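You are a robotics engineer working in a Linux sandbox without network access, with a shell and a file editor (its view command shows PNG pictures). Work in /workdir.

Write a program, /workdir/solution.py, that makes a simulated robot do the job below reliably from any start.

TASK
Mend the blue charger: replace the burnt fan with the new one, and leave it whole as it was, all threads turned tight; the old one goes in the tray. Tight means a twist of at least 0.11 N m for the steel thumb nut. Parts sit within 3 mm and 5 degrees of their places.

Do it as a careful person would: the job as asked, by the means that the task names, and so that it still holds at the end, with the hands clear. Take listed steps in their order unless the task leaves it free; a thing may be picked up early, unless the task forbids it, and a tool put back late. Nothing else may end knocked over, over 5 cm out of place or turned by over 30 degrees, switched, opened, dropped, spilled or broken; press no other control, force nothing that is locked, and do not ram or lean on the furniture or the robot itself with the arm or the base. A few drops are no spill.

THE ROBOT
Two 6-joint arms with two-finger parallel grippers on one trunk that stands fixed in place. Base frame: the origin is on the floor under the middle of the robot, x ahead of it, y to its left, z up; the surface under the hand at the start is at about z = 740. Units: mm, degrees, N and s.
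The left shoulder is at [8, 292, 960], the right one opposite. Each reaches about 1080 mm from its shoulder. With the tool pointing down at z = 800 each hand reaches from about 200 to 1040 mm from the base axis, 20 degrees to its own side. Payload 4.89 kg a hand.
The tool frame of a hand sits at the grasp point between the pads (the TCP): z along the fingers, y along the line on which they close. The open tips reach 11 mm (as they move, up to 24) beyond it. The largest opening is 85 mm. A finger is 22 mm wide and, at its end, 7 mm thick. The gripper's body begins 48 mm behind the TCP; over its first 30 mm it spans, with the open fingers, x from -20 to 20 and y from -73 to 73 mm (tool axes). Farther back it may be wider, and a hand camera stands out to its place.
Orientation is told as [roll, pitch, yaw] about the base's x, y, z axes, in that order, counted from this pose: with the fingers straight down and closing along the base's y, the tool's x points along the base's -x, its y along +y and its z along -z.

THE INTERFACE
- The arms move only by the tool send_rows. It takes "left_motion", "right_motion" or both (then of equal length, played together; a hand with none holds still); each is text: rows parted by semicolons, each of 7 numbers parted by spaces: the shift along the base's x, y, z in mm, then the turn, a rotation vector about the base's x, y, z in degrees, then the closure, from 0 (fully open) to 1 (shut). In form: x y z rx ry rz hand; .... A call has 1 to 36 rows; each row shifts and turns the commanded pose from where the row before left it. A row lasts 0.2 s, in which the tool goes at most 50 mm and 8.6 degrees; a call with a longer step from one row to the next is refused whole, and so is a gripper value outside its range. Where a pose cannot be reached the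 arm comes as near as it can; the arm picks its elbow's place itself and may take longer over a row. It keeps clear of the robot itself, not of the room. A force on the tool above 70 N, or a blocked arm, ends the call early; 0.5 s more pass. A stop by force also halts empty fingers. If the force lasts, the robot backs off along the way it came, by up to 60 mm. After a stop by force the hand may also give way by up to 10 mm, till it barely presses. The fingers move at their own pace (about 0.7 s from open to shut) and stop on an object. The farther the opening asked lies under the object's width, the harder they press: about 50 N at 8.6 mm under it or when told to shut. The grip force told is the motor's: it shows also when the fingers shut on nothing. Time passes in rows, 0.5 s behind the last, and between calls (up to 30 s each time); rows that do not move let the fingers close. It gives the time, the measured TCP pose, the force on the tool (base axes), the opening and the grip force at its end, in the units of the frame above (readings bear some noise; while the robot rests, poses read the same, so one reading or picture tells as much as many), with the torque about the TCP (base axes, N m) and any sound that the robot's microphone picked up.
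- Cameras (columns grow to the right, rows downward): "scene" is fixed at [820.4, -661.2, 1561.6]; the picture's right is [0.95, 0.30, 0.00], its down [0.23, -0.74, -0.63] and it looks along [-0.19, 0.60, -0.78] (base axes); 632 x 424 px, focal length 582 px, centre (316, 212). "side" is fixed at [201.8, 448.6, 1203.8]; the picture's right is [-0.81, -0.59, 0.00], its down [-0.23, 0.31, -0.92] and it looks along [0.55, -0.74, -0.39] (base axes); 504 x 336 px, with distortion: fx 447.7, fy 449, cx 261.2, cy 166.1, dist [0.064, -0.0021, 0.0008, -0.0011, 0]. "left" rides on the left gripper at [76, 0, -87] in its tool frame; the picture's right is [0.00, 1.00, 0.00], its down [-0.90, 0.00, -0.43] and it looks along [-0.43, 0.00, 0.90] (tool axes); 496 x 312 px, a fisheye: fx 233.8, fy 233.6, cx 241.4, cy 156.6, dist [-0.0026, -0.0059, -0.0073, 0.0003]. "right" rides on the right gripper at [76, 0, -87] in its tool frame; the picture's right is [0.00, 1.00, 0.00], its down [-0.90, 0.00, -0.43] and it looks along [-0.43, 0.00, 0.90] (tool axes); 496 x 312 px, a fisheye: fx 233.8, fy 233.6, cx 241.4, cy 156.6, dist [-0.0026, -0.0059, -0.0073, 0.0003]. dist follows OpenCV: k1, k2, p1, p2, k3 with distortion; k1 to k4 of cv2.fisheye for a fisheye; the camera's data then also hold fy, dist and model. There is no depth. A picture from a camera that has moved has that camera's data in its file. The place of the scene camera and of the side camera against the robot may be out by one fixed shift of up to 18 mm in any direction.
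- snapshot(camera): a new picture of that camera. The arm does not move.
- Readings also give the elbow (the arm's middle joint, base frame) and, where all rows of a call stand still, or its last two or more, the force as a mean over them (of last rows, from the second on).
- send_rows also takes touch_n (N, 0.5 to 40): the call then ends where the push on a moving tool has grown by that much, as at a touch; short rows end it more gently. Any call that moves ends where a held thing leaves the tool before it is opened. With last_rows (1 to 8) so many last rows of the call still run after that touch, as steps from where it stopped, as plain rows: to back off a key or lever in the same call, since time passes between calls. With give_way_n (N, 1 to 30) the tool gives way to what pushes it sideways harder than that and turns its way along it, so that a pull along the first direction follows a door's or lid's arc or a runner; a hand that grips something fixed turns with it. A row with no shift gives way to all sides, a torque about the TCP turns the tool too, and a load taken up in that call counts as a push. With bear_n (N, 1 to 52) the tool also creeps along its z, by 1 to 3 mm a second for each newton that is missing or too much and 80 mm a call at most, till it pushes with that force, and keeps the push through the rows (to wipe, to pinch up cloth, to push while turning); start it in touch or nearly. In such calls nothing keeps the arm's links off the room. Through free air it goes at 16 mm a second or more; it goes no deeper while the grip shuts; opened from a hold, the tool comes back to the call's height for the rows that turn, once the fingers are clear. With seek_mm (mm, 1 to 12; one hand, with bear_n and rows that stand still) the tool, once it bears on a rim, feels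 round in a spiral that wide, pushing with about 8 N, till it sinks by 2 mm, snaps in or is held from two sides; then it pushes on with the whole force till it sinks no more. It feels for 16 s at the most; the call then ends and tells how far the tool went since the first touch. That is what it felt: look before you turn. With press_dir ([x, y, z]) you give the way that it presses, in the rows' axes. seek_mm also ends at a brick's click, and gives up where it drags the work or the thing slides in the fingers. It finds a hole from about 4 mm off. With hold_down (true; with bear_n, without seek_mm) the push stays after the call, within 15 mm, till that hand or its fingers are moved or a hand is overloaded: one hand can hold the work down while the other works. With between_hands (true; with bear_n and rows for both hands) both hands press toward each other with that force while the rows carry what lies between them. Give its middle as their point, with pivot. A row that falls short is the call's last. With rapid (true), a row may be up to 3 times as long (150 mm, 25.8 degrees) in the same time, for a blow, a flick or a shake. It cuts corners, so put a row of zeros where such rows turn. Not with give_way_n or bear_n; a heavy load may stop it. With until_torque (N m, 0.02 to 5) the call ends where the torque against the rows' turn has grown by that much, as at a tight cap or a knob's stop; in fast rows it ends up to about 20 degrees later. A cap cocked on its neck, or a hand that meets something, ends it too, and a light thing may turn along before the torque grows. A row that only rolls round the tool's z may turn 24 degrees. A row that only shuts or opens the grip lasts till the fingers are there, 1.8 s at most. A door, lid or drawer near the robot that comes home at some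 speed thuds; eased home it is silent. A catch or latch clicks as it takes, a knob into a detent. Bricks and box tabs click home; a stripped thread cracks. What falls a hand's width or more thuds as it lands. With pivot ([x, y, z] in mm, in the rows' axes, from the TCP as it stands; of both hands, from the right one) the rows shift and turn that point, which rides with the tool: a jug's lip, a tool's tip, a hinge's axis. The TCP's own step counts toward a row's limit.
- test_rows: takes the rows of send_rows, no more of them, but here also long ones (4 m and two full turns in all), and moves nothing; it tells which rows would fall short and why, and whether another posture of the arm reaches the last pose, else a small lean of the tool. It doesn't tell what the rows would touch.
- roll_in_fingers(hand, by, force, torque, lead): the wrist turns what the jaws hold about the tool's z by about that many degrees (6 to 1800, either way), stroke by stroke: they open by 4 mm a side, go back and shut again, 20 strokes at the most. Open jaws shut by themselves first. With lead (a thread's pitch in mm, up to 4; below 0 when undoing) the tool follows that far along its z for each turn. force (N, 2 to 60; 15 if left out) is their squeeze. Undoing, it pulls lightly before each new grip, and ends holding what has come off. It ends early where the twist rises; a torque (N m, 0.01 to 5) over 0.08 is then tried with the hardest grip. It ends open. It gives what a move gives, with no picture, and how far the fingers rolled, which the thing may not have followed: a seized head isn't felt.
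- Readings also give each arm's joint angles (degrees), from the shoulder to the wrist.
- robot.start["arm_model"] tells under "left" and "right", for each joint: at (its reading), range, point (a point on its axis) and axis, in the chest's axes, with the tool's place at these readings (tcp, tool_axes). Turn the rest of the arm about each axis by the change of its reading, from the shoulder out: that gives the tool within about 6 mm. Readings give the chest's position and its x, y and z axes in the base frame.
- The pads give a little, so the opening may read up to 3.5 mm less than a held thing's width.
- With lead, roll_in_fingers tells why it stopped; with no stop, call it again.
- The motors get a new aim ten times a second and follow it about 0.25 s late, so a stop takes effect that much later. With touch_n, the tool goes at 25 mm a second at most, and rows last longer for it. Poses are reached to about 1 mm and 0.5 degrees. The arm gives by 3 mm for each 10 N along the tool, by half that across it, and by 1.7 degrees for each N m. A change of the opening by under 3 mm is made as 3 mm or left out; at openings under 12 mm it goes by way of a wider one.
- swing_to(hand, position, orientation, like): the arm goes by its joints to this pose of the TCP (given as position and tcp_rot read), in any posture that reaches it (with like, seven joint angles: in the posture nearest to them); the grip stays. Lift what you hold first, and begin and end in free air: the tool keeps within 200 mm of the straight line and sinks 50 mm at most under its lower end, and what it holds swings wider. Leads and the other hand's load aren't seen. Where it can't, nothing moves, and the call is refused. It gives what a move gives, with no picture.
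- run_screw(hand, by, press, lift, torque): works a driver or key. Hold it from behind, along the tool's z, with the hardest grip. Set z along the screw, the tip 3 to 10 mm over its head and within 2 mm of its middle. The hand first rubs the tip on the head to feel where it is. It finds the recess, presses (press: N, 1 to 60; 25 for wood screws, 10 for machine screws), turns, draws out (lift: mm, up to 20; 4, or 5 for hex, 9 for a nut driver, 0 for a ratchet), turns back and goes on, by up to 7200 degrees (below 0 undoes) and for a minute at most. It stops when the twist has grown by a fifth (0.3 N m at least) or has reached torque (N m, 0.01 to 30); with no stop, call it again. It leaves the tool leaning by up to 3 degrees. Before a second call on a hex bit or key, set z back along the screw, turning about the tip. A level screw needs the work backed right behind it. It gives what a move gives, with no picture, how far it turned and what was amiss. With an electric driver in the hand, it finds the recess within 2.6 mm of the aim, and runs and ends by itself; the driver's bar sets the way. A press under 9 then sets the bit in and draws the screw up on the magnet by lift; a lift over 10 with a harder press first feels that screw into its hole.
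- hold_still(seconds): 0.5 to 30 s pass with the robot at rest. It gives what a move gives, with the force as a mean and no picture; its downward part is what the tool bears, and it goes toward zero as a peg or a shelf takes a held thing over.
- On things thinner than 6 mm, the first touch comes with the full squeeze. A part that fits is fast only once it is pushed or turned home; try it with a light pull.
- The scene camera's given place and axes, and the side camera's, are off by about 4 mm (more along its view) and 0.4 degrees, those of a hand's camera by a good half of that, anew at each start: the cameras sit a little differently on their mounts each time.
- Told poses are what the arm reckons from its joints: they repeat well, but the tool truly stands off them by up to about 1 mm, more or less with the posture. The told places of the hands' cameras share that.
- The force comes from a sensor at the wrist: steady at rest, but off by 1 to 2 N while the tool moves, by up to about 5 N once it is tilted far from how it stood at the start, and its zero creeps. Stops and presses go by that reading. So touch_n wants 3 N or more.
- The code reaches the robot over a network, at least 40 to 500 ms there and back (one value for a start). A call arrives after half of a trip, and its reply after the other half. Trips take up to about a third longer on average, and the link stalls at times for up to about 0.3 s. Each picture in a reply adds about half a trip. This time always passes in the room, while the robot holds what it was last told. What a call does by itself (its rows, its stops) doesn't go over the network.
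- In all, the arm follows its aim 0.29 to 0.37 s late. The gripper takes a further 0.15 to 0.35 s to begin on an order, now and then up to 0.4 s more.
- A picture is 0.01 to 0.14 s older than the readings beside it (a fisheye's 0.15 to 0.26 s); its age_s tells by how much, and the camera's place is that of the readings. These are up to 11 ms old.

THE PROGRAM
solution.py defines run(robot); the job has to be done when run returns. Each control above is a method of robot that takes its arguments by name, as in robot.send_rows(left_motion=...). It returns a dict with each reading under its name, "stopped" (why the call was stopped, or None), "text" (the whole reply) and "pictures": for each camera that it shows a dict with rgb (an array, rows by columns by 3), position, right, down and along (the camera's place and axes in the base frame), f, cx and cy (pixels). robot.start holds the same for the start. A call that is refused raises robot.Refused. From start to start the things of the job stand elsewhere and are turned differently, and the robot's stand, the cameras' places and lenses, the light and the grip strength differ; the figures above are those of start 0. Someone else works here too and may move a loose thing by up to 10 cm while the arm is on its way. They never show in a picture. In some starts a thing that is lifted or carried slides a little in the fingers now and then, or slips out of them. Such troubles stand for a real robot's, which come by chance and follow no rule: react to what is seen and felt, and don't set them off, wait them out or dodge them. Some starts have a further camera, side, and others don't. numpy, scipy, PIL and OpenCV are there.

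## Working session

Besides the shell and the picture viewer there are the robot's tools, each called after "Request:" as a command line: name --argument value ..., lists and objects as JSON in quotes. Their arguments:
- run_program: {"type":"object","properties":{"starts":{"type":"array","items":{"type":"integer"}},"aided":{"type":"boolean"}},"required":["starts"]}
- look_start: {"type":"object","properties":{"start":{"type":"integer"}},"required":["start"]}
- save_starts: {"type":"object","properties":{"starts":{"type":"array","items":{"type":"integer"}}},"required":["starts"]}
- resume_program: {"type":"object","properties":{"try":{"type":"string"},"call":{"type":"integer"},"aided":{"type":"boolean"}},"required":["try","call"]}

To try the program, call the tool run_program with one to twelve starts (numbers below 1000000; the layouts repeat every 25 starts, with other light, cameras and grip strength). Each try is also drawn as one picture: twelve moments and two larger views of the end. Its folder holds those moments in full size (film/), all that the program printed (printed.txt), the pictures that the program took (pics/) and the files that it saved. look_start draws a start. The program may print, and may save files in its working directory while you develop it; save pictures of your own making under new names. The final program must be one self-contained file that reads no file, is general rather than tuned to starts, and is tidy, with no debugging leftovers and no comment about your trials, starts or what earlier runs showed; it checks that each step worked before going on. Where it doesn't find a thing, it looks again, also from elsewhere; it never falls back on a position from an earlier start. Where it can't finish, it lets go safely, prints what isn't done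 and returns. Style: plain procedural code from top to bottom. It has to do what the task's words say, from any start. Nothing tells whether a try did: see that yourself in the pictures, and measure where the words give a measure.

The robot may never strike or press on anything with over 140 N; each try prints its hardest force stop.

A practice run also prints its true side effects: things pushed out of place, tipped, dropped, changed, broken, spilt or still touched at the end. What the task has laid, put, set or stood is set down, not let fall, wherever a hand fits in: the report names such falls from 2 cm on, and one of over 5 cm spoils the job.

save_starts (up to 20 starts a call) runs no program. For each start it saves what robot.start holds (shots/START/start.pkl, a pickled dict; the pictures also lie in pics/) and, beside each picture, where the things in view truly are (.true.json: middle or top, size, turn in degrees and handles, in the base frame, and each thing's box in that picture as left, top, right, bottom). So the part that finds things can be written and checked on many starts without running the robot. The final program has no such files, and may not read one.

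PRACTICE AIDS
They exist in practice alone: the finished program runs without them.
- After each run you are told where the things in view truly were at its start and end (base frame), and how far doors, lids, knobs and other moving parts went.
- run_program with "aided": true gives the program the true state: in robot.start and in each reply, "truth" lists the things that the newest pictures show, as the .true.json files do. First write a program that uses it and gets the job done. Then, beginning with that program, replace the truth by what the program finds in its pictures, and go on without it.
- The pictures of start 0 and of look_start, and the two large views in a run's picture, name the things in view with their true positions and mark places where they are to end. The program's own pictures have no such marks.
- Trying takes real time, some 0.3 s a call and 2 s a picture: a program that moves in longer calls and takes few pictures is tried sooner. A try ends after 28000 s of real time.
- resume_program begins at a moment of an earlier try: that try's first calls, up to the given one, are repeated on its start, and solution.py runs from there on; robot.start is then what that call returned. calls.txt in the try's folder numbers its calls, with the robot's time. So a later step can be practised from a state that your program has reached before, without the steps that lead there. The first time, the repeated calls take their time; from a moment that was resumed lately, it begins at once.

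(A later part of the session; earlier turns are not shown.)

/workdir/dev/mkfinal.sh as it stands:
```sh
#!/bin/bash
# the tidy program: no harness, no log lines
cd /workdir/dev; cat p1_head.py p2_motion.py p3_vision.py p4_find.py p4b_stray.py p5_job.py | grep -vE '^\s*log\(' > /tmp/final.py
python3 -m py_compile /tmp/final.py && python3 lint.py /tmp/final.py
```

```bash
cd /workdir/dev; ./mkfinal.sh; cp /tmp/final.py /workdir/solution.py; sed -n 1,420p /workdir/solution.py
```

```text
unused top: []
1753 lines; longest 120 over 120: []
blank runs [] one blank before section 0
"""Replace the burnt fan of the blue charger, with the right arm and its hand camera.

Lengths are in mm and angles in degrees. A pose is a pair (place, axes). The frame of a
part lies in the middle of its underside, that of the charger in the middle of its top;
x points to the plug and its socket. The guard and the filter under it are carried as one
part, the cover, unless a mishap parts them.
"""
import itertools
import math

import cv2
import numpy as np
from scipy.optimize import least_squares
from scipy.spatial.transform import Rotation

# The work.
MAT_Z = 742.0
TRAY_Z = MAT_Z + 4.0
DECK_Z = MAT_Z + 56.0
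STUD_Z = DECK_Z + 51.5
STUDS = {'nut 1': (-25.0, -25.0), 'nut 2': (25.0, 25.0)}
SEAT_Z = {'old fan': DECK_Z, 'new fan': DECK_Z, 'cover': DECK_Z + 25, 'filter': DECK_Z + 25, 'guard': DECK_Z + 35,
          'nut': DECK_Z + 43}
BOXES = {
    'charger': ((-88, -54, -56), (88, 54, 0)),
    'tray': ((-52, -60, 0), (52, 60, 24)),
    'old fan': ((-30, -30, 0), (30, 30, 25)),
    'new fan': ((-30, -30, 0), (30, 30, 25)),
    'cover': ((-30, -30, 0), (30, 30, 18)),
    'filter': ((-30, -30, 0), (30, 30, 10)),
    'guard': ((-30, -30, 0), (30, 30, 8)),
    'nut': ((-8, -8, 0), (8, 8, 14)),
}
TRAY_WALLS = (((-52, -60, 0), (-48, 60, 24)), ((48, -60, 0), (52, 60, 24)),
              ((-52, -60, 0), (52, -56, 24)), ((-52, 56, 0), (52, 60, 24)))
NUT_SHAPE = ((4.0, 0, 6), (7.9, 6, 14))  # Shank and head: radius, from height, to height.
SOCKET = (37.0, 0.0, 0.0)
PITCH = 0.8
BOARD_SLOPE = 1.5

# The robot.
FULLY_OPEN = 85.0
HAND_LENGTH = 242.0
ARM_LENGTH = 920.0
WRIST_OFFSET = 133.3
WRIST_LIMIT = 165.0
CAMERA_OFFSET = 76.0
TOOL_DOWN = np.diag([-1.0, 1.0, -1.0])
LEFT_PARKED = (450.0, 480.0, 1080.0)
TRAVEL_Z, VIEW_Z, LOOKOUT_Z = 905.0, 915.0, 1050.0
AREA_MIDDLE, AREA_HALF, CELL = (750.0, -80.0), 450.0, 2.5

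state = {}


class Failed(Exception):
    """A step could not be done."""


class Missing(Exception):
    """A thing is nowhere to be found."""


def kind(name):
    return name.rstrip(' 12')


def members(name):
    return ['filter', 'guard'] if name == 'cover' else [name]


def breadth(name):
    return 2 * BOXES[kind(name)][1][1]


def height(name):
    return BOXES[kind(name)][1][2]


def rim(radius, z):
    angles = np.radians(range(0, 360, 15))
    return np.column_stack([radius * np.cos(angles), radius * np.sin(angles), np.full(len(angles), z)])


def corners(name):
    if kind(name) == 'nut':
        return np.vstack([rim(radius, z) for radius, *levels in NUT_SHAPE for z in levels])
    return np.array(list(itertools.product(*zip(*BOXES[kind(name)]))), float)


# ---------------------------------------------------------------- geometry

def turn(rotvec):
    return Rotation.from_rotvec(np.asarray(rotvec, float), degrees=True).as_matrix()


def turn_of(axes):
    return Rotation.from_matrix(axes).as_rotvec(degrees=True)


def about_z(angle):
    return turn([0, 0, angle])


def wrap(angle, period=360.0):
    return (angle + period / 2) % period - period / 2


def flat_pose(x, y, z, yaw):
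    return np.array([x, y, z], float), about_z(yaw)


def yaw_of(pose):
    return math.degrees(math.atan2(pose[1][1, 0], pose[1][0, 0]))


def tilt_of(pose):
    return math.degrees(math.acos(np.clip(pose[1][2, 2], -1, 1)))


def place(pose, points):
    return np.asarray(points, float) @ pose[1].T + pose[0]


def local(pose, points):
    return (np.asarray(points, float) - pose[0]) @ pose[1]


def compose(a, b):
    return place(a, b[0]), a[1] @ b[1]


def relative(a, b):
    """Pose b in the frame of pose a."""
    return local(a, b[0]), a[1].T @ b[1]


def inverse(pose):
    return relative(pose, flat_pose(0, 0, 0, 0))


def nudged(pose, change):
    """A pose after a shift and a turn, both in the base's axes."""
    return pose[0] + change[:3], turn(change[3:]) @ pose[1]


def raised(pose, by):
    return pose[0] + [0, 0, by], pose[1]


def turned(pose, angle):
    return pose[0], pose[1] @ about_z(angle)


def nearest_quarter(pose, other):
    """A pose after so many quarter turns that it is most like another."""
    return max((turned(pose, angle) for angle in (0, 90, 180, 270)), key=lambda each: np.sum(each[1] * other[1]))


def pitched(pose, angle):
    return pose[0], pose[1] @ turn([0, angle, 0])


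def apart(a, b):
    """The level distance between two poses."""
    return math.hypot(*(a[0] - b[0])[:2])


def distances(points, point):
    """The level distances of points from one point."""
    return np.linalg.norm((points - point)[..., :2], axis=-1)


def outside(name, pose, points):
    """How far points lie outside the footprint of a thing."""
    return (np.abs(local(flat_pose(*pose[0], yaw_of(pose)), points)[..., :2]) - BOXES[kind(name)][1][:2]).max(-1)


def tip_reach(width):
    """How far the finger tips stand beyond the TCP at this opening."""
    return float(np.interp(width, [0, 18, 25, 40, 60, 70, 85], [23.7, 23.6, 23.3, 21.9, 18.4, 15.8, 11.0]))


# ---------------------------------------------------------------- motion
# The hand's pose has its z upward, so that its yaw and tilt read like those of a part.
# Its camera stands on the side of -x.

def note(reply):
    """Keep the newest readings of the right hand."""
    axes = Rotation.from_euler('xyz', reply['right_tcp_rot'], degrees=True).as_matrix()
    state.update(reply=reply, hand=(np.array(reply['right_position'], float), axes), width=reply['right_grip_width'],
                 wrist=reply['right_joint angles'][-1])
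    if reply.get('stopped') or 'aim' not in state:
        state['aim'] = state['hand']
    return reply


def is_gripped(name):
    return state['width'] > breadth(name) - 5


def send(robot, steps, **options):
    """Play rows of shift and turn at the opening last asked. Tells whether they were stopped."""
    steps = np.diff(np.round(np.cumsum(steps, 0), 1), axis=0, prepend=0)
    closure = 1 - state['opening'] / FULLY_OPEN
    text = '; '.join(' '.join('%.1f' % value for value in step) + ' %.3f' % closure for step in steps)
    for step in steps:
        state['aim'] = nudged(state['aim'], step)
    stopped = bool(note(robot.send_rows(right_motion=text, **options))['stopped'])
    if state['held'] and not is_gripped(state['held']):
        raise Failed('the %s slipped out of the fingers' % state['held'])
    return stopped


def set_fingers(robot, opening):
    state['opening'] = opening
    send(robot, [np.zeros(6)])


def wrist_angle(pose):
    """The angle of the arm's last joint with the hand at this pose."""
    x, y, _ = place(pose, [0, 0, HAND_LENGTH]) - state['shoulder']
    bearing = math.atan2(y, x) - math.asin(WRIST_OFFSET / max(math.hypot(x, y), WRIST_OFFSET))
    x, y, _ = np.cross([-math.sin(bearing), math.cos(bearing), 0], pose[1][:, 2]) @ pose[1]
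    return math.degrees(math.atan2(y, x))


def with_wrist(pose, angle):
    """The same pose, turned so that the arm's last joint stands at this angle."""
    return turned(pose, wrist_angle(pose) - angle)


def stretch(pose):
    """How far from the shoulder this pose of the hand puts the wrist."""
    return np.linalg.norm(place(pose, [0, 0, HAND_LENGTH]) - state['shoulder'])


def within_reach(pose):
    """The pose itself or, where that is too far, the same with the hand leaning outward."""
    outward = pose[0] - state['shoulder']
    axis = np.array([outward[1], -outward[0], 0]) / math.hypot(outward[0], outward[1])
    for angle in np.arange(0, 35, 0.25):
        leaning = pose[0], turn(angle * axis) @ pose[1]
        if stretch(leaning) <= ARM_LENGTH:
            break
    return leaning


def path(start, goal, count):
    """So many steps from one pose to another: straight, and the way round that the wrist allows."""
    lean = np.cross(start[1][:, 2], goal[1][:, 2])
    sine = np.linalg.norm(lean) + 1e-12
    lean *= math.degrees(math.atan2(sine, start[1][:, 2] @ goal[1][:, 2])) / sine
    aim, steps = start, []
    for part in np.arange(1, count + 1) / count:
        pose = with_wrist(nudged(start, part * np.r_[goal[0] - start[0], lean]),
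                          (1 - part) * wrist_angle(start) + part * wrist_angle(goal))
        steps.append(np.round(np.r_[pose[0] - aim[0], turn_of(pose[1] @ aim[1].T)], 1))
        aim = nudged(aim, steps[-1])
    return steps


def move(robot, goal, step=45.0, rest=1, **options):
    """Go to a pose of the hand. Tells whether something stopped it on the way."""
    count = max(1, math.ceil(np.linalg.norm(goal[0] - state['aim'][0]) / step))
    while True:
        steps = path(state['aim'], goal, count)
        excess = max(np.linalg.norm(row[3:]) for row in steps) / 8.2
        if excess <= 1:
            break
        count = math.ceil(count * excess)
    steps += [np.zeros(6)] * rest
    return any(send(robot, steps[first:first + 36], **options) for first in range(0, len(steps), 36))


def go(robot, goal, **options):
    """Move through free air, and make sure of getting there."""
    goal = within_reach(goal)
    for _ in range(2):
        if move(robot, goal, **options):
            raise Failed('the hand met something on its way')
        if np.linalg.norm(goal[0] - state['hand'][0]) < 5:
            return
        state['aim'] = state['hand']
    raise Failed('the hand could not reach its aim')


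def feel(robot, goal, step, force):
    """Go slowly toward a pose. Tells whether a touch came first."""
    return move(robot, within_reach(goal), step=step, touch_n=force)


def aim_at_height(z):
    return raised(state['aim'], z - state['aim'][0][2])


def settle(robot, goal, within):
    """Correct what the arm's friction leaves over between the hand and a pose."""
    for _ in range(5):
        miss = np.r_[goal[0] - state['hand'][0], turn_of(goal[1] @ state['hand'][1].T)]
        if math.hypot(miss[0], miss[1]) <= within and np.abs(miss[3:]).max() <= 0.5:
            break
        send(robot, [0.6 * miss, np.zeros(6)])


def line_up(robot, goal):
    go(robot, goal)
    settle(robot, within_reach(goal), 0.3)


def free_height():
    """The height at which the hand, with what it holds, passes over everything."""
    return TRAVEL_Z + 35 * bool(state['astray'])


def rise(robot, z=None):
    z = z or free_height()
    if state['aim'][0][2] < z - 3:
        go(robot, aim_at_height(z), step=30, rest=0)


def travel(robot, goal):
    """Go up, across and down to a pose in free air."""
    rise(robot)
    if goal[0][2] < free_height():
        go(robot, raised(goal, free_height() - goal[0][2]), rest=0)
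    go(robot, goal)


def roll(robot, angle, per_row, lead=0.0, **options):
    """Turn the hand about its own axis, along a thread of this lead. Tells whether it was stopped."""
    count = max(1, math.ceil(abs(angle) / per_row))
    axis = state['aim'][1][:, 2]
    return send(robot, [np.r_[0, 0, lead / 360, axis] * angle / count] * count + [np.zeros(6)], **options)


def park_left_arm(robot):
    shift = np.array(LEFT_PARKED) - state['reply']['left_position']
    count = max(1, math.ceil(np.linalg.norm(shift) / 40))
    note(robot.send_rows(left_motion='; '.join(['%.1f %.1f %.1f 0 0 0 0' % tuple(shift / count)] * count)))


# ---------------------------------------------------------------- cameras

def mounted(picture, mount):
    """The camera of a picture, put right by the mount's error (shift, turn; camera axes)."""
    axes = Rotation.from_matrix(np.array([picture['right'], picture['down'], picture['along']]).T).as_matrix()
    return {'pose': (np.array(picture['position']) + axes @ mount[:3], axes @ turn(mount[3:])),
            'focal': np.array([picture['f'], picture.get('fy', picture['f'])]),
            'centre': np.array([picture['cx'], picture['cy']]),
            'fisheye': picture.get('model') == 'fisheye',
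            'dist': np.array(picture.get('dist', np.zeros(5)), float)}


def make_view(picture, tool, width, mount):
    """A picture with its camera, the hand's pose and the channels that edges are sought in."""
    view = mounted(picture, mount)
    rgb = picture['rgb'].astype(np.float32)
    smooth = cv2.GaussianBlur(rgb, (0, 0), 0.6)
    grey = smooth.mean(2)
    view.update(picture=picture, tool=tool, width=width, rgb=rgb, soft=cv2.GaussianBlur(rgb, (0, 0), 1.1), boxes=[],
                channels=np.dstack([grey, smooth[..., 2] - smooth[..., 0]]))
    return view


def look(robot):
    picture = robot.snapshot(camera='right')['pictures']['right']
    hand = state['hand']
    view = make_view(picture, (hand[0], hand[1] @ TOOL_DOWN), state['width'], state['mount'])
    if state['held']:
        low, high = BOXES[kind(state['held'])]
        view['boxes'].append((compose(hand, state['grip']), np.subtract(low, (4, 1, 5)), np.add(high, (4, 1, 1))))
    return view


def project(view, points):
    q = local(view['pose'], points)
    k = view['dist']
    if view['fisheye']:
        r = np.hypot(q[..., 0], q[..., 1]) + 1e-9
        t = np.arctan2(r, q[..., 2])
        s = t * t
        scale = np.where(t < 1.4, t * (1 + s * (k[0] + s * (k[1] + s * (k[2] + s * k[3])))), 9.0) / r
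        uv = q[..., :2] * scale[..., None]
    else:
        uv = q[..., :2] / np.maximum(q[..., 2:], 1.0)
        u, v = uv[..., 0], uv[..., 1]
        s = np.minimum(u * u + v * v, 3.0)
        radial = 1 + s * (k[0] + s * (k[1] + s * k[4]))
        uv = np.stack([u * radial + 2 * k[2] * u * v + k[3] * (s + 2 * u * u),
                       v * radial + k[2] * (s + 2 * v * v) + 2 * k[3] * u * v], -1)
    return uv * view['focal'] + view['centre']


def sight_lines(view, pixels):
    """The directions in which the hand's fisheye sees these pixels."""
    flat = (pixels - view['centre']) / view['focal']
    bent = angle = np.linalg.norm(flat, axis=1, keepdims=True) + 1e-9
    for _ in range(4):
        angle = bent / np.polyval(np.r_[view['dist'][3::-1], 1], angle ** 2)
    return np.hstack([flat / bent * np.sin(angle), np.cos(angle)]) @ view['pose'][1].T


def sample(image, uv):
    uv = uv.astype(np.float32)
    return cv2.remap(image, uv[..., 0], uv[..., 1], cv2.INTER_CUBIC, borderMode=cv2.BORDER_REPLICATE)


def behind_box(view, points, pose, low, high):
    """Which points a box (corners low and high in the frame of pose) hides from the camera."""
    eye = local(pose, view['pose'][0])
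    ray = local(pose, points) - eye
    ray = np.where(np.abs(ray) < 1e-9, 1e-9, ray)
    a, b = (np.array(low) - eye) / ray, (np.array(high) - eye) / ray
    enter, leave = np.minimum(a, b).max(-1), np.maximum(a, b).min(-1)
    return (enter < leave) & (enter < 1) & (leave > 0)


def visible(view, points, boxes=()):
    """Which points lie in the picture, with neither the gripper nor one of the boxes before them."""
```

```bash
sed -n 420,940p /workdir/solution.py
```

```text
    """Which points lie in the picture, with neither the gripper nor one of the boxes before them."""
    uv = project(view, points)
    rows, cols = view['rgb'].shape[:2]
    seen = (uv[..., 0] > 4) & (uv[..., 0] < cols - 5) & (uv[..., 1] > 4) & (uv[..., 1] < rows - 5)
    seen &= np.linalg.norm((uv - view['centre']) / view['focal'], axis=-1) < 1.0
    gap, tip = view['width'] / 2 - 0.5, tip_reach(view['width']) + 2
    hand = [((-13, gap, -50), (13, gap + 12, tip)), ((-21, gap + 3, -70), (21, 82, tip - 30))]
    hand += [((a[0], -b[1], a[2]), (b[0], -a[1], b[2])) for a, b in hand] + [((-21, -82, -90), (21, 82, -47))]
    for box in [(view['tool'], low, high) for low, high in hand] + view['boxes'] + list(boxes):
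        seen &= ~behind_box(view, points, *box)
    return seen


def plane_grid(pose, half, step):
    """Points of a square patch of a pose's xy plane; x runs along the columns, y along the rows."""
    ticks = np.arange(-half, half + step / 2, step)
    x, y = np.meshgrid(ticks, ticks)
    return place(pose, np.stack([x, y, np.zeros_like(x)], -1))


# ---------------------------------------------------------------- edge models
# A row of a model is one point of an edge: place (3), normal in the part's plane (2), how the
# picture changes along that normal, and when the edge counts.

BRIGHTER, DARKER, LESS_BLUE, BLUER, ANY_CHANGE = range(5)
ALWAYS, WALL_HIDDEN, WALL_SHOWN = range(3)


def ring(x, y, z, radius, change, when=ALWAYS, count=None):
    a = np.linspace(0, 2 * math.pi, count or max(14, int(3.5 * radius)), endpoint=False) + 0.1
    return np.array([[x + radius * c, y + radius * s, z, c, s, change, when] for c, s in zip(np.cos(a), np.sin(a))])


def frame(x0, x1, y0, y1, z, change, when=ALWAYS, corner=3.0):
    rows = []
    for x in np.arange(x0 + corner, x1 - corner + 0.01, 2.0):
        rows += [[x, y0, z, 0, -1, change, when], [x, y1, z, 0, 1, change, when]]
    for y in np.arange(y0 + corner, y1 - corner + 0.01, 2.0):
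        rows += [[x0, y, z, -1, 0, change, when], [x1, y, z, 1, 0, change, when]]
    return np.array(rows)


def corner_holes(z, signs=((1, 1), (-1, -1), (1, -1), (-1, 1))):
    return np.vstack([ring(25 * x, 25 * y, z, 2.05, BRIGHTER, count=20) for x, y in signs])


def grille(z):
    """The bars and rings of the guard, lighter than what lies behind them."""
    rows = np.vstack([ring(0, 0, z, radius + 1.15 * side, DARKER if side > 0 else BRIGHTER)
                      for radius in (11, 17, 23) for side in (-1, 1)])
    rows = rows[np.abs(rows[:, :2]).min(1) > 2.5]
    bars = []
    for along in (-26, -20, -14, -8, 8, 14, 20, 26):
        for side in (-1, 1):
            bars += [[along, 1.15 * side, z, 0, side, DARKER, ALWAYS], [1.15 * side, along, z, side, 0, DARKER, ALWAYS]]
    return np.vstack([rows, bars])


def square(z, change):
    return frame(-30, 30, -30, 30, z, change, WALL_HIDDEN, 5)


FREE_CORNERS = ((1, -1), (-1, 1))
CASE = frame(-87.7, 87.7, -54.0, 54.0, -4, LESS_BLUE, WALL_HIDDEN, 7)
LABEL = frame(-81.3, -40.6, -18.3, 18.3, -0.4, BLUER)
HUB = ring(0, 0, 23.6, 11.25, LESS_BLUE)
BORE = ring(0, 0, 14, 2.25, BRIGHTER, count=20)
HELD_MODELS = {
    'cover': corner_holes(18.5),
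    'guard': corner_holes(8.5),
    'filter': corner_holes(10),
    'new fan': np.vstack([corner_holes(25), HUB]),
    'old fan': corner_holes(25),
    'nut': BORE,
}
LOOSE_MODELS = {
    'charger': np.vstack([CASE, LABEL]),
    'tray': np.vstack([frame(-52, 52, -60, 60, 24, BLUER, WALL_HIDDEN, 8),
                       frame(-52, 52, -60, 60, 0, BLUER, WALL_SHOWN, 8)]),
    'cover': np.vstack([HELD_MODELS['cover'], square(18, ANY_CHANGE)]),
    'guard': np.vstack([HELD_MODELS['guard'], square(8, ANY_CHANGE)]),
    'filter': np.vstack([HELD_MODELS['filter'], square(10, ANY_CHANGE)]),
    'new fan': np.vstack([HELD_MODELS['new fan'], square(25, ANY_CHANGE)]),
    'old fan': np.vstack([HELD_MODELS['old fan'], square(25, ANY_CHANGE)]),
    'nut': np.vstack([BORE, ring(0, 0, 14, 7.8, ANY_CHANGE, WALL_HIDDEN)]),
}
STACK_MODELS = {
    None: ring(0, 0, 0.2, 26.7, BLUER),
    'old fan': np.vstack([corner_holes(25, FREE_CORNERS), square(25, BLUER)[::3]]),
    'new fan': np.vstack([corner_holes(25, FREE_CORNERS), HUB]),
    'filter': np.vstack([corner_holes(35, FREE_CORNERS), square(35, DARKER)[::3]]),
    'guard': np.vstack([corner_holes(43.5, FREE_CORNERS), grille(43.3)]),
}
STACK_MODELS['cover'] = STACK_MODELS['guard']
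SQUARE_FACE = np.vstack([corner_holes(0), frame(-30, 30, -30, 30, 0, ANY_CHANGE, corner=5)[::2],
                         ring(0, 0, 0, 26.7, ANY_CHANGE, count=40)])


def in_sight(view, model, pose, boxes=()):
    """The rows of a model whose edges can be seen at this pose."""
    points = place(pose, model[:, :3])
    normals = model[:, 3:5] @ pose[1][:, :2].T
    facing = np.sum((view['pose'][0] - points) * normals, 1)
    use = visible(view, points + 1.5 * normals, boxes) & visible(view, points - 1.5 * normals, boxes)
    return model[use & np.choose(model[:, 6].astype(int), [True, facing < 0, facing > 0])]


def changes(kinds, step):
    """Steps in the picture's channels, each read as the kind of change that its edge should show."""
    grey, blue = step[..., 0], step[..., 1]
    return np.choose(kinds.astype(int), [grey, -grey, -blue, blue, np.hypot(grey, blue)])


def best_match(views, model, pose, ranges, boxes=()):
    """Try a grid of poses round this one: ranges gives the shifts along its axes and the turns about them.

    Gives the pose at which the model's edges show best in the views, and how well, up to 1."""
    grid = np.stack(np.meshgrid(*ranges), -1).reshape(-1, 6).astype(float)
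    turns, scores = turn(grid[:, 3:]), []
    for view in views:
        rows = in_sight(view, model, pose, boxes)
        if len(rows) < 12:
            continue
        sides = []
        for side in (-1.2, 1.2):
            points = rows[:, :3] + side * np.pad(rows[:, 3:5], ((0, 0), (0, 1)))
            points = np.einsum('gij,pj->gpi', turns, points) + grid[:, None, :3]
            sides.append(sample(view['channels'], project(view, place(pose, points))))
        level = (sides[0][..., 0] + sides[1][..., 0]) / 2 + 10
        scores.append(np.tanh(changes(rows[:, 5], sides[1] - sides[0]) / (0.25 * level)).mean(1))
    if not scores:
        return pose, 0.0
    scores = np.mean(scores, 0)
    best = (scores - 0.002 * np.linalg.norm(grid / np.maximum(1, np.abs(grid).max(0) / 12), axis=1)).argmax()
    return compose(pose, (grid[best, :3], turns[best])), float(scores[best])


def match_edges(view, model, pose, reach, boxes=()):
    """Seek each model point's edge in the picture, within reach pixels along its normal.

    Gives the rows of the model that are in sight, their pixels, the normals there and the edges' strengths."""
    model = in_sight(view, model, pose, boxes)
    points, normals = place(pose, model[:, :3]), model[:, 3:5] @ pose[1][:, :2].T
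    if not len(model):
        return model, np.zeros((0, 2)), np.zeros((0, 2)), np.zeros(0)
    uv = project(view, points)
    across = (project(view, points + 0.2 * np.cross(pose[1][:, 2], normals)) - uv)[:, ::-1] * [1, -1]
    across *= np.sign(np.sum(across * (project(view, points + 0.2 * normals) - uv), 1))[:, None]
    across /= np.linalg.norm(across, axis=1, keepdims=True) + 1e-12
    steps = np.arange(-reach - 0.75, reach + 0.76, 0.25)
    profile = sample(view['channels'], uv[:, None] + steps[None, :, None] * across[:, None])
    response, steps = changes(model[:, 5:6], profile[:, 4:] - profile[:, :-4]), steps[2:-2]
    peak = (response[:, 1:-1] >= response[:, :-2]) & (response[:, 1:-1] >= response[:, 2:])
    score = np.where(peak, response[:, 1:-1] * (1 - 0.4 * (steps[1:-1] / reach) ** 2), 0)
    best, rows = score.argmax(1) + 1, np.arange(len(model))
    before, top, after = (response[rows, best + k] for k in (-1, 0, 1))
    shift = steps[best] + 0.25 * np.clip(0.5 * (after - before) / (2 * top - before - after + 1e-6), -1, 1)
    return model, uv + shift[:, None] * across, across, np.where(score.max(1) > 0, top, 0)


def misses(view, pose, matches):
    """How far, in pixels, the model's points lie from the edges matched to them."""
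    model, pixels, across, _ = matches
    return np.sum((project(view, place(pose, model[:, :3])) - pixels) * across, 1)


def fit_edges(view, model, pose, spread, boxes=(), reaches=(3, 2, 2)):
    """Fit a pose to the picture. spread tells how far it may be off along and about its own axes.

    Gives the pose and the share of the points in sight that found their edge."""
    def changed(by):
        return compose(pose, (by[:3], turn(by[3:])))

    spread = np.maximum(np.array(spread, float), 1e-3)
    change = np.zeros(6)
    for reach in reaches:
        matches = match_edges(view, model, changed(change), reach, boxes)
        if len(matches[0]) < 12:
            return pose, 0.0
        trust = np.clip(matches[3] / 8, 0, 1) ** 2
        for width in (reach, 0.6 * reach, 0.45 * reach):
            miss = misses(view, changed(change), matches)
            slopes = np.array([misses(view, changed(change + 0.01 * e), matches) - miss for e in np.eye(6)]).T / 0.01
            weight = trust * np.clip(1 - (miss / (1.5 * width)) ** 2, 0, 1) ** 2 / 0.4 ** 2
            normal = slopes.T @ (weight[:, None] * slopes) + np.diag(spread ** -2)
            change -= np.linalg.solve(normal, slopes.T @ (weight * miss) + change / spread ** 2)
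    good = (np.abs(misses(view, changed(change), matches)) < 0.8) & (matches[3] > 2)
    return changed(change), float(good.mean())


# ---------------------------------------------------------------- colours
# How a thing looks from above: a patch of some colour on a ground of another, the patch's half sizes
# and its height in the thing's frame, and the yaws to try. The new fan is known by its hub.

LOOKS = {
    'charger': ('blue', 'mat', (88, 54), 0, range(0, 180, 5)),
    'tray': ('yellow', 'mat', (52, 60), 13, range(0, 180, 5)),
    'new fan': ('azure', 'black', (10, 10), 24, [0]),
    'old fan': ('brown', 'mat', (30, 30), 20, range(0, 90, 6)),
}


def tones(rgb):
    """Lightness, coolness and greenness, on a scale where the light's colour only adds a constant."""
    red, green, blue = np.moveaxis(np.log(np.maximum(rgb, 0) + 4), -1, 0)
    return np.stack([green, blue - red, green - (red + blue) / 2], -1)


def ramp(value, low, high):
    return np.clip((value - low) / (high - low), 0, 1)


def colours(view, points):
    """How much each point of a grid looks like each colour, judged against the mat's."""
    light, cool, green = np.moveaxis(tones(sample(view['soft'], project(view, points))) - state['mat'], -1, 0)
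    lit = ramp(light, -1.5, -1.1)
    tan = ramp(np.hypot(cool, 2 * green), 0.26, 0.16)
    return {'mat': tan * lit,
            'bare mat': tan * ramp(light, -0.9, -0.6),
            'blue': ramp(cool, 0.55, 0.8) * ramp(light, -2.0, -1.6),
            'yellow': ramp(cool, -0.4, -0.7) * ramp(green, 0.15, 0.3),
            'azure': ramp(cool, 0.85, 1.1) * ramp(green, -0.08, -0.02) * lit,
            'black': 1 - lit,
            'brown': ramp(light, -0.5, -0.9) * ramp(cool, 0.4, 0.2)}


def area_grid(z):
    return plane_grid(flat_pose(*AREA_MIDDLE, z, 0), AREA_HALF, CELL)


def depth_in(zone):
    """How far each point of the area's grid lies inside a zone."""
    return CELL * cv2.distanceTransform(zone.astype(np.uint8), cv2.DIST_L2, 5)


def learn_mat(views):
    """The mat's colour is the commonest one in the middle of the work area."""
    points = plane_grid(flat_pose(*AREA_MIDDLE, MAT_Z, 0), 170, 4)
    seen = np.vstack([tones(sample(view['soft'], project(view, points)))[visible(view, points)] for view in views])
    seen = seen[(seen[:, 0] > math.log(45)) & (seen[:, 1] > -1) & (seen[:, 1] < 0.3)]
    if len(seen) < 200:
        raise Failed('the mat is not to be seen')
    tone = np.median(seen, 0)
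    for width in (0.2, 0.12, 0.08):
        tone = np.median(seen[np.abs(seen[:, 1] - tone[1]) < width], 0)
    state['mat'] = tone


def before_board(points):
    """How far points lie before the foot of the board."""
    return state['foot'][0] + state['foot'][1] * points[..., 1] - points[..., 0]


def map_mat(views):
    """Note where the mat is bare, where things can stand on it, and the foot of the board behind it."""
    points = area_grid(MAT_Z)
    like = np.max([colours(view, points)['bare mat'] * visible(view, points) for view in views], 0)
    patches = cv2.morphologyEx((like > 0.8).astype(np.uint8), cv2.MORPH_OPEN, np.ones((7, 7), np.uint8))
    _, labels, sizes, middles = cv2.connectedComponentsWithStats(patches, connectivity=4)
    off_middle = np.linalg.norm(middles * CELL - AREA_HALF, axis=1)
    bare = (patches > 0) & ((sizes[:, cv2.CC_STAT_AREA] > 1500) & (off_middle < 250))[labels]
    if not bare.any():
        raise Failed('the mat is not to be seen')
    rows = bare.any(1)
    x, y = np.where(bare, points[..., 0], 0).max(1)[rows], points[rows, 0, 1]
    state['foot'] = least_squares(lambda line: line[0] + line[1] * y - x, [np.median(x), 0], loss='cauchy', f_scale=6).x
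    whole = cv2.fillConvexPoly(np.zeros_like(patches), cv2.convexHull(cv2.findNonZero(bare.astype(np.uint8))), 1)
    state.update(bare=bare, area=(cv2.dilate(whole, np.ones((25, 25), np.uint8)) > 0) & (before_board(points) > 0))


def loose_parts():
    """The parts that are known to stand on the mat or in the tray, with their poses."""
    return {name: pose for name, pose in state['things'].items() if name not in ('charger', 'tray', *state['astray'])}


def search(view, name):
    """The place in a view that looks most like this thing standing on the mat: its pose and a score."""
    colour, ground, half, top, yaws = LOOKS[name]
    z = MAT_Z - BOXES[name][0][2]
    points = area_grid(z + top)
    found, seen = colours(view, points), visible(view, points)
    like, like_ground = ((found[key] * seen).astype(np.float32) for key in (colour, ground))
    for other, pose in loose_parts().items():
        if name == 'old fan' != other:
            like *= outside(other, pose, points) > 5
    best = None, 0.0
    for yaw in yaws:
        patch = plane_grid(flat_pose(0, 0, 0, -yaw), CELL * math.ceil(np.linalg.norm(np.add(half, 16)) / CELL), CELL)
        beyond = (np.abs(patch[..., :2]) - half).max(-1)
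        inside = ramp(beyond, CELL / 2, -CELL / 2)
        around = ramp(beyond, 16, 16 - CELL) - inside
        inside, around = inside / inside.sum(), around / around.sum()
        stands_out, surrounded = (cv2.filter2D(image, -1, zone, borderType=cv2.BORDER_CONSTANT)
                                  for image, zone in ((like, inside - around), (like_ground, around)))
        scores = stands_out * (0.3 + 0.7 * surrounded) * state['area']
        cell = np.unravel_index(scores.argmax(), scores.shape)
        if scores[cell] > best[1]:
            best = flat_pose(*points[cell][:2], z, yaw), float(scores[cell])
    return best


# ---------------------------------------------------------------- room for the hand

def stack_boxes(charger):
    """Boxes round what sits on the studs."""
    boxes = [((-31, -31, 0), (31, 31, SEAT_Z[name] + height(name) - DECK_Z - 1)) for name in state['stack'][-1:]]
    boxes += [(np.r_[STUDS[nut], 43] - (8, 8, 0), np.r_[STUDS[nut], 56] + (8, 8, 0)) for nut in state['nuts']]
    return [(charger, *box) for box in boxes]


def clearance(hand, opening, spared=None):
    """The least distance from the fingers, the hand, its camera and the wrist to the board and the things."""
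    side, tip = opening / 2, tip_reach(opening)
    outline = [(11, side, -tip), (11, side + 8, -tip), (12, side + 12, 5), (15, side + 27, 30),
               (20, 73, 48), (20, 35, 48)]
    outline = [(a * x, b * y, z) for x, y, z in outline for a in (-1, 0, 1) for b in (-1, 1)]
    outline += [(x, y, 62) for x in (-55, -80, -105) for y in (-28, 0, 28)]
    points = place(hand, outline + [(0, 0, z) for z in (110, 175, HAND_LENGTH)])
    inward = (state['shoulder'] - points[-1]) * (1, 1, 0)
    points = np.vstack([points, points[-1] + 100 * inward / np.linalg.norm(inward)])
    radii = np.r_[np.zeros(len(outline)), 48, 55, 70, 70]
    gaps = [(points[:, 2] - MAT_Z + BOARD_SLOPE * before_board(points)) / math.hypot(1, BOARD_SLOPE)]
    boxes = [(pose, *box) for name, pose in state['things'].items() if name != spared
             for box in (TRAY_WALLS if name == 'tray' else [BOXES[kind(name)]])]
    if 'charger' in state['things'] and spared != 'charger':
        charger = state['things']['charger']
        boxes += stack_boxes(charger) + [(charger, np.r_[stud, 0] - 5, np.r_[stud, 48] + 5) for stud in STUDS.values()]
    for pose, low, high in boxes:
        inside = local(pose, points)
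        beyond = np.maximum(low - inside, inside - high)
        gaps.append(np.linalg.norm(np.maximum(beyond, 0), axis=1) + np.minimum(beyond.max(1), 0))
    return float(np.min(gaps - radii))


def merit(hand, opening, spared=None):
    """How well a pose suits the hand: room round it, easy reach, little turning, the wrist off its limits."""
    reached = within_reach(hand)
    wrist, room = wrist_angle(reached), clearance(reached, opening, spared)
    return (min(room, 25) + 12 * min(room - 2, 0) - 0.3 * max(0, stretch(hand) - ARM_LENGTH)
            - 0.02 * abs(wrist - state['wrist']) - 100 * (abs(wrist) > WRIST_LIMIT + 5))


# ---------------------------------------------------------------- finding things

LOOKOUTS = ((635, -120), (835, -120), (700, -280), (700, 60), (850, -280), (850, 60), (560, -200), (560, 0))
SHIFTS = np.arange(-9, 9.1, 1.5)


def measure(view, name, guess):
    """The pose of a thing that stands near the guessed one, or None if it does not show there."""
    model = LOOSE_MODELS[kind(name)]
    boxes = stack_boxes(guess) if name == 'charger' else []
    twists = 0 if kind(name) == 'nut' else range(-45, 45, 3) if 'fan' in name else np.arange(-6, 6.1, 1.5)
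    ranges = [SHIFTS, SHIFTS, 0, 0, 0, twists]
    pose, score = best_match([view], model, guess, ranges, boxes)
    if name == 'tray':
        crosswise = best_match([view], model, turned(guess, 90), ranges)
        pose, score = max((pose, score), crosswise, key=lambda match: match[1])
    if name == 'charger' and len(in_sight(view, LABEL, pose, boxes)) > 30:
        if best_match([view], LABEL, pose, [SHIFTS[4:-4], SHIFTS[4:-4], 0, 0, 0, 0], boxes)[1] < 0.55:
            pose, score = best_match([view], model, turned(guess, 180), ranges, boxes)
    pose, share = fit_edges(view, model, pose, [2, 2, 0, 0, 0, 0 if kind(name) == 'nut' else 2], boxes)
    return pose if score > 0.68 and share > 0.3 else None


def viewpoint(name, yaw=None):
    """A pose of the hand that puts its camera over a thing."""
    pose = state['things'][name]

    def facing(angle):
        middle, beyond = pose[0], CAMERA_OFFSET - 25
        if name == 'charger':
            middle, beyond = place(pose, [-25 - 15 * math.cos(math.radians(angle - yaw_of(pose))), 0, 0]), CAMERA_OFFSET
        return flat_pose(*(middle + about_z(angle) @ [beyond, 0, 0])[:2], VIEW_Z, angle)

    if yaw is not None:
        return facing(yaw)
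    return max((facing(yaw_of(pose) + angle) for angle in range(0, 360, 90)), key=lambda hand: merit(hand, FULLY_OPEN))


def confirm(robot, name, yaw):
    """Look at a thing from above, and follow it up if it stands elsewhere. Gives the last view, or None."""
    for _ in range(4):
        guess = state['things'][name]
        travel(robot, viewpoint(name, yaw))
        view = look(robot)
        pose = measure(view, name, guess)
        if pose is None:
            pose, score = search(view, name)
            if score < 0.15:
                return None
        elif apart(pose, guess) < 12 and abs(wrap(yaw_of(pose) - yaw_of(guess))) < 20:
            state['things'][name] = pose
            return view
        state['things'][name] = pose
    return None


def find(robot, name, yaw=None):
    """Find a thing: where it was last seen, else from one lookout after another. Gives a close view of it."""
    known = dict(state['things'])
    view = name in known and confirm(robot, name, yaw)
    for spot in LOOKOUTS:
        if view:
            break
        travel(robot, flat_pose(*spot, LOOKOUT_Z, 0))
        pose, score = search(look(robot), name)
        if score > 0.2:
            state['things'][name] = pose
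            view = confirm(robot, name, yaw)
    if not view:
        state['things'] = known
        raise Missing('the %s is not to be found' % name)
    return view


def find_fan(robot, name):
    """Find a loose fan, and turn its pose so that x points to the plug that stands out on one side."""
    view = find(robot, name)
    for angle in (180, 90, 180, None):
        sides = [turned(state['things'][name], quarter) for quarter in (0, 90, 180, 270)]
        contrast = []
        for side in sides:
            plug, left, right = (tones(sample(view['soft'], project(view, plane_grid(
                compose(side, flat_pose(36.5, y, 8, 0)), 1.5, 1)))).mean((0, 1)) * (0.5, 1, 2) for y in (0, 13, -13))
            contrast.append(min(np.linalg.norm(plug - left), np.linalg.norm(plug - right)))
        second, first = np.sort(contrast)[-2:]
        if first > max(0.15, 2.5 * second):
            state['things'][name] = sides[np.argmax(contrast)]
            return
        if angle:
            view = find(robot, name, yaw_of(state['hand']) + angle)
    raise Failed('the plug of the %s is not to be seen' % name)


def fit_stack(view, top):
    """The charger's pose by its label and by this topmost part of its stack, and how well that part shows."""
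    charger = state['things']['charger']
    nuts = stack_boxes(charger)[len(state['stack'][-1:]):]
    charger, _ = fit_edges(view, np.vstack([LABEL, STACK_MODELS[top]]), charger, [1.5, 1.5, 0, 0, 0, 1], nuts)
    _, score = best_match([view], STACK_MODELS[top], charger, [[-0.5, 0, 0.5], [-0.5, 0, 0.5], 0, 0, 0, 0], nuts)
    return charger, score


def find_studs(robot, yaw):
    """Find the charger as finely as its studs need it, with the hand at this yaw. Gives the view."""
    view = find(robot, 'charger', yaw)
    charger, score = fit_stack(view, state['stack'][-1] if state['stack'] else None)
    if score < 0.5:
        raise Failed('the top of the charger does not look as it should')
    state['things']['charger'] = charger
    return view


def survey(robot):
    """Get to know the mat, and roughly where the charger, the tray and the new fan stand."""
    views = []
    for spot in LOOKOUTS[:2]:
        travel(robot, flat_pose(*spot, LOOKOUT_Z, 0))
        views.append(look(robot))
    learn_mat(views)
    map_mat(views)
    for name in ('charger', 'tray', 'new fan'):
        pose, score = max((search(view, name) for view in views), key=lambda found: found[1])
        if score > 0.3:
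            state['things'][name] = pose
        else:
            find(robot, name)


def fit_mount(views, charger):
    """The camera's mounting error and the charger's pose that best explain several views of it.

    The guard may sit a little off, and the arm may stand a little off its told pose in each view."""
    model = np.vstack([LABEL, STACK_MODELS['guard']])
    matches = []
    for view in views:
        pose, _ = fit_edges(view, LOOSE_MODELS['charger'], charger, [5, 5, 0, 0, 0, 3], stack_boxes(charger), (8, 5, 3))
        pose, _ = fit_edges(view, model, pose, [2, 2, 3, 0.3, 0.3, 1], stack_boxes(pose))
        matches.append(match_edges(view, model, pose, 2, stack_boxes(pose)))
    spread = np.r_[[2.5, 2.5, 4, 0.25, 0.25, 0.25], [50, 50, 50], [0.3, 0.3, 0.4],
                   [0.3, 0.3, 0.3, 0.03, 0.03, 0.08] * len(views)]

    def shifted(pose, by):
        return nudged(pose, np.r_[by[:2], 0, 0, 0, by[2]])

    def pixels_off(x):
        case = shifted(charger, x[6:9])
        guard = shifted(case, x[9:12])
        parts = []
        for view, match, off in zip(views, matches, x[12:].reshape(-1, 6)):
            camera = mounted(view['picture'], x[:6])
            miss = np.where(match[0][:, 2] > 20, *(misses(camera, nudged(pose, off), match) for pose in (guard, case)))
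            parts.append(miss * np.clip(match[3] / 8, 0, 1))
        return np.concatenate(parts)

    x = least_squares(lambda x: np.r_[np.arcsinh(pixels_off(x) / 0.5), x / spread], 0 * spread, max_nfev=12).x
    agreed = math.sqrt(np.mean(pixels_off(x) ** 2)) < 0.8 and np.abs(x / spread).max() < 6
    return x[:6], shifted(charger, x[6:9]), agreed


def calibrate(robot):
    """Find how the camera sits on the hand, from pictures of the charger taken with the wrist turned."""
    for _ in range(3):
        find(robot, 'charger')
        charger, views = state['things']['charger'], []
        side = math.copysign(120, state['wrist'])
        for wrist, high in ((side, False), (side, True), (0, True), (0, False), (-side, False), (-side, True)):
            over = with_wrist(flat_pose(*charger[0][:2], 955 if high else 900, 0), wrist)
            go(robot, compose(over, flat_pose(0, 55 if high else -35, 0, 0)))
            views.append(look(robot))
        for _ in range(2):
            mount, charger, agreed = fit_mount(views, charger)
            views = [make_view(view['picture'], view['tool'], view['width'], mount) for view in views]
        if agreed:
            state['mount'], state['things']['charger'] = mount, charger
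            return
    raise Failed('the pictures of the charger do not agree')


# ---------------------------------------------------------------- finding what has fallen or been pushed
```

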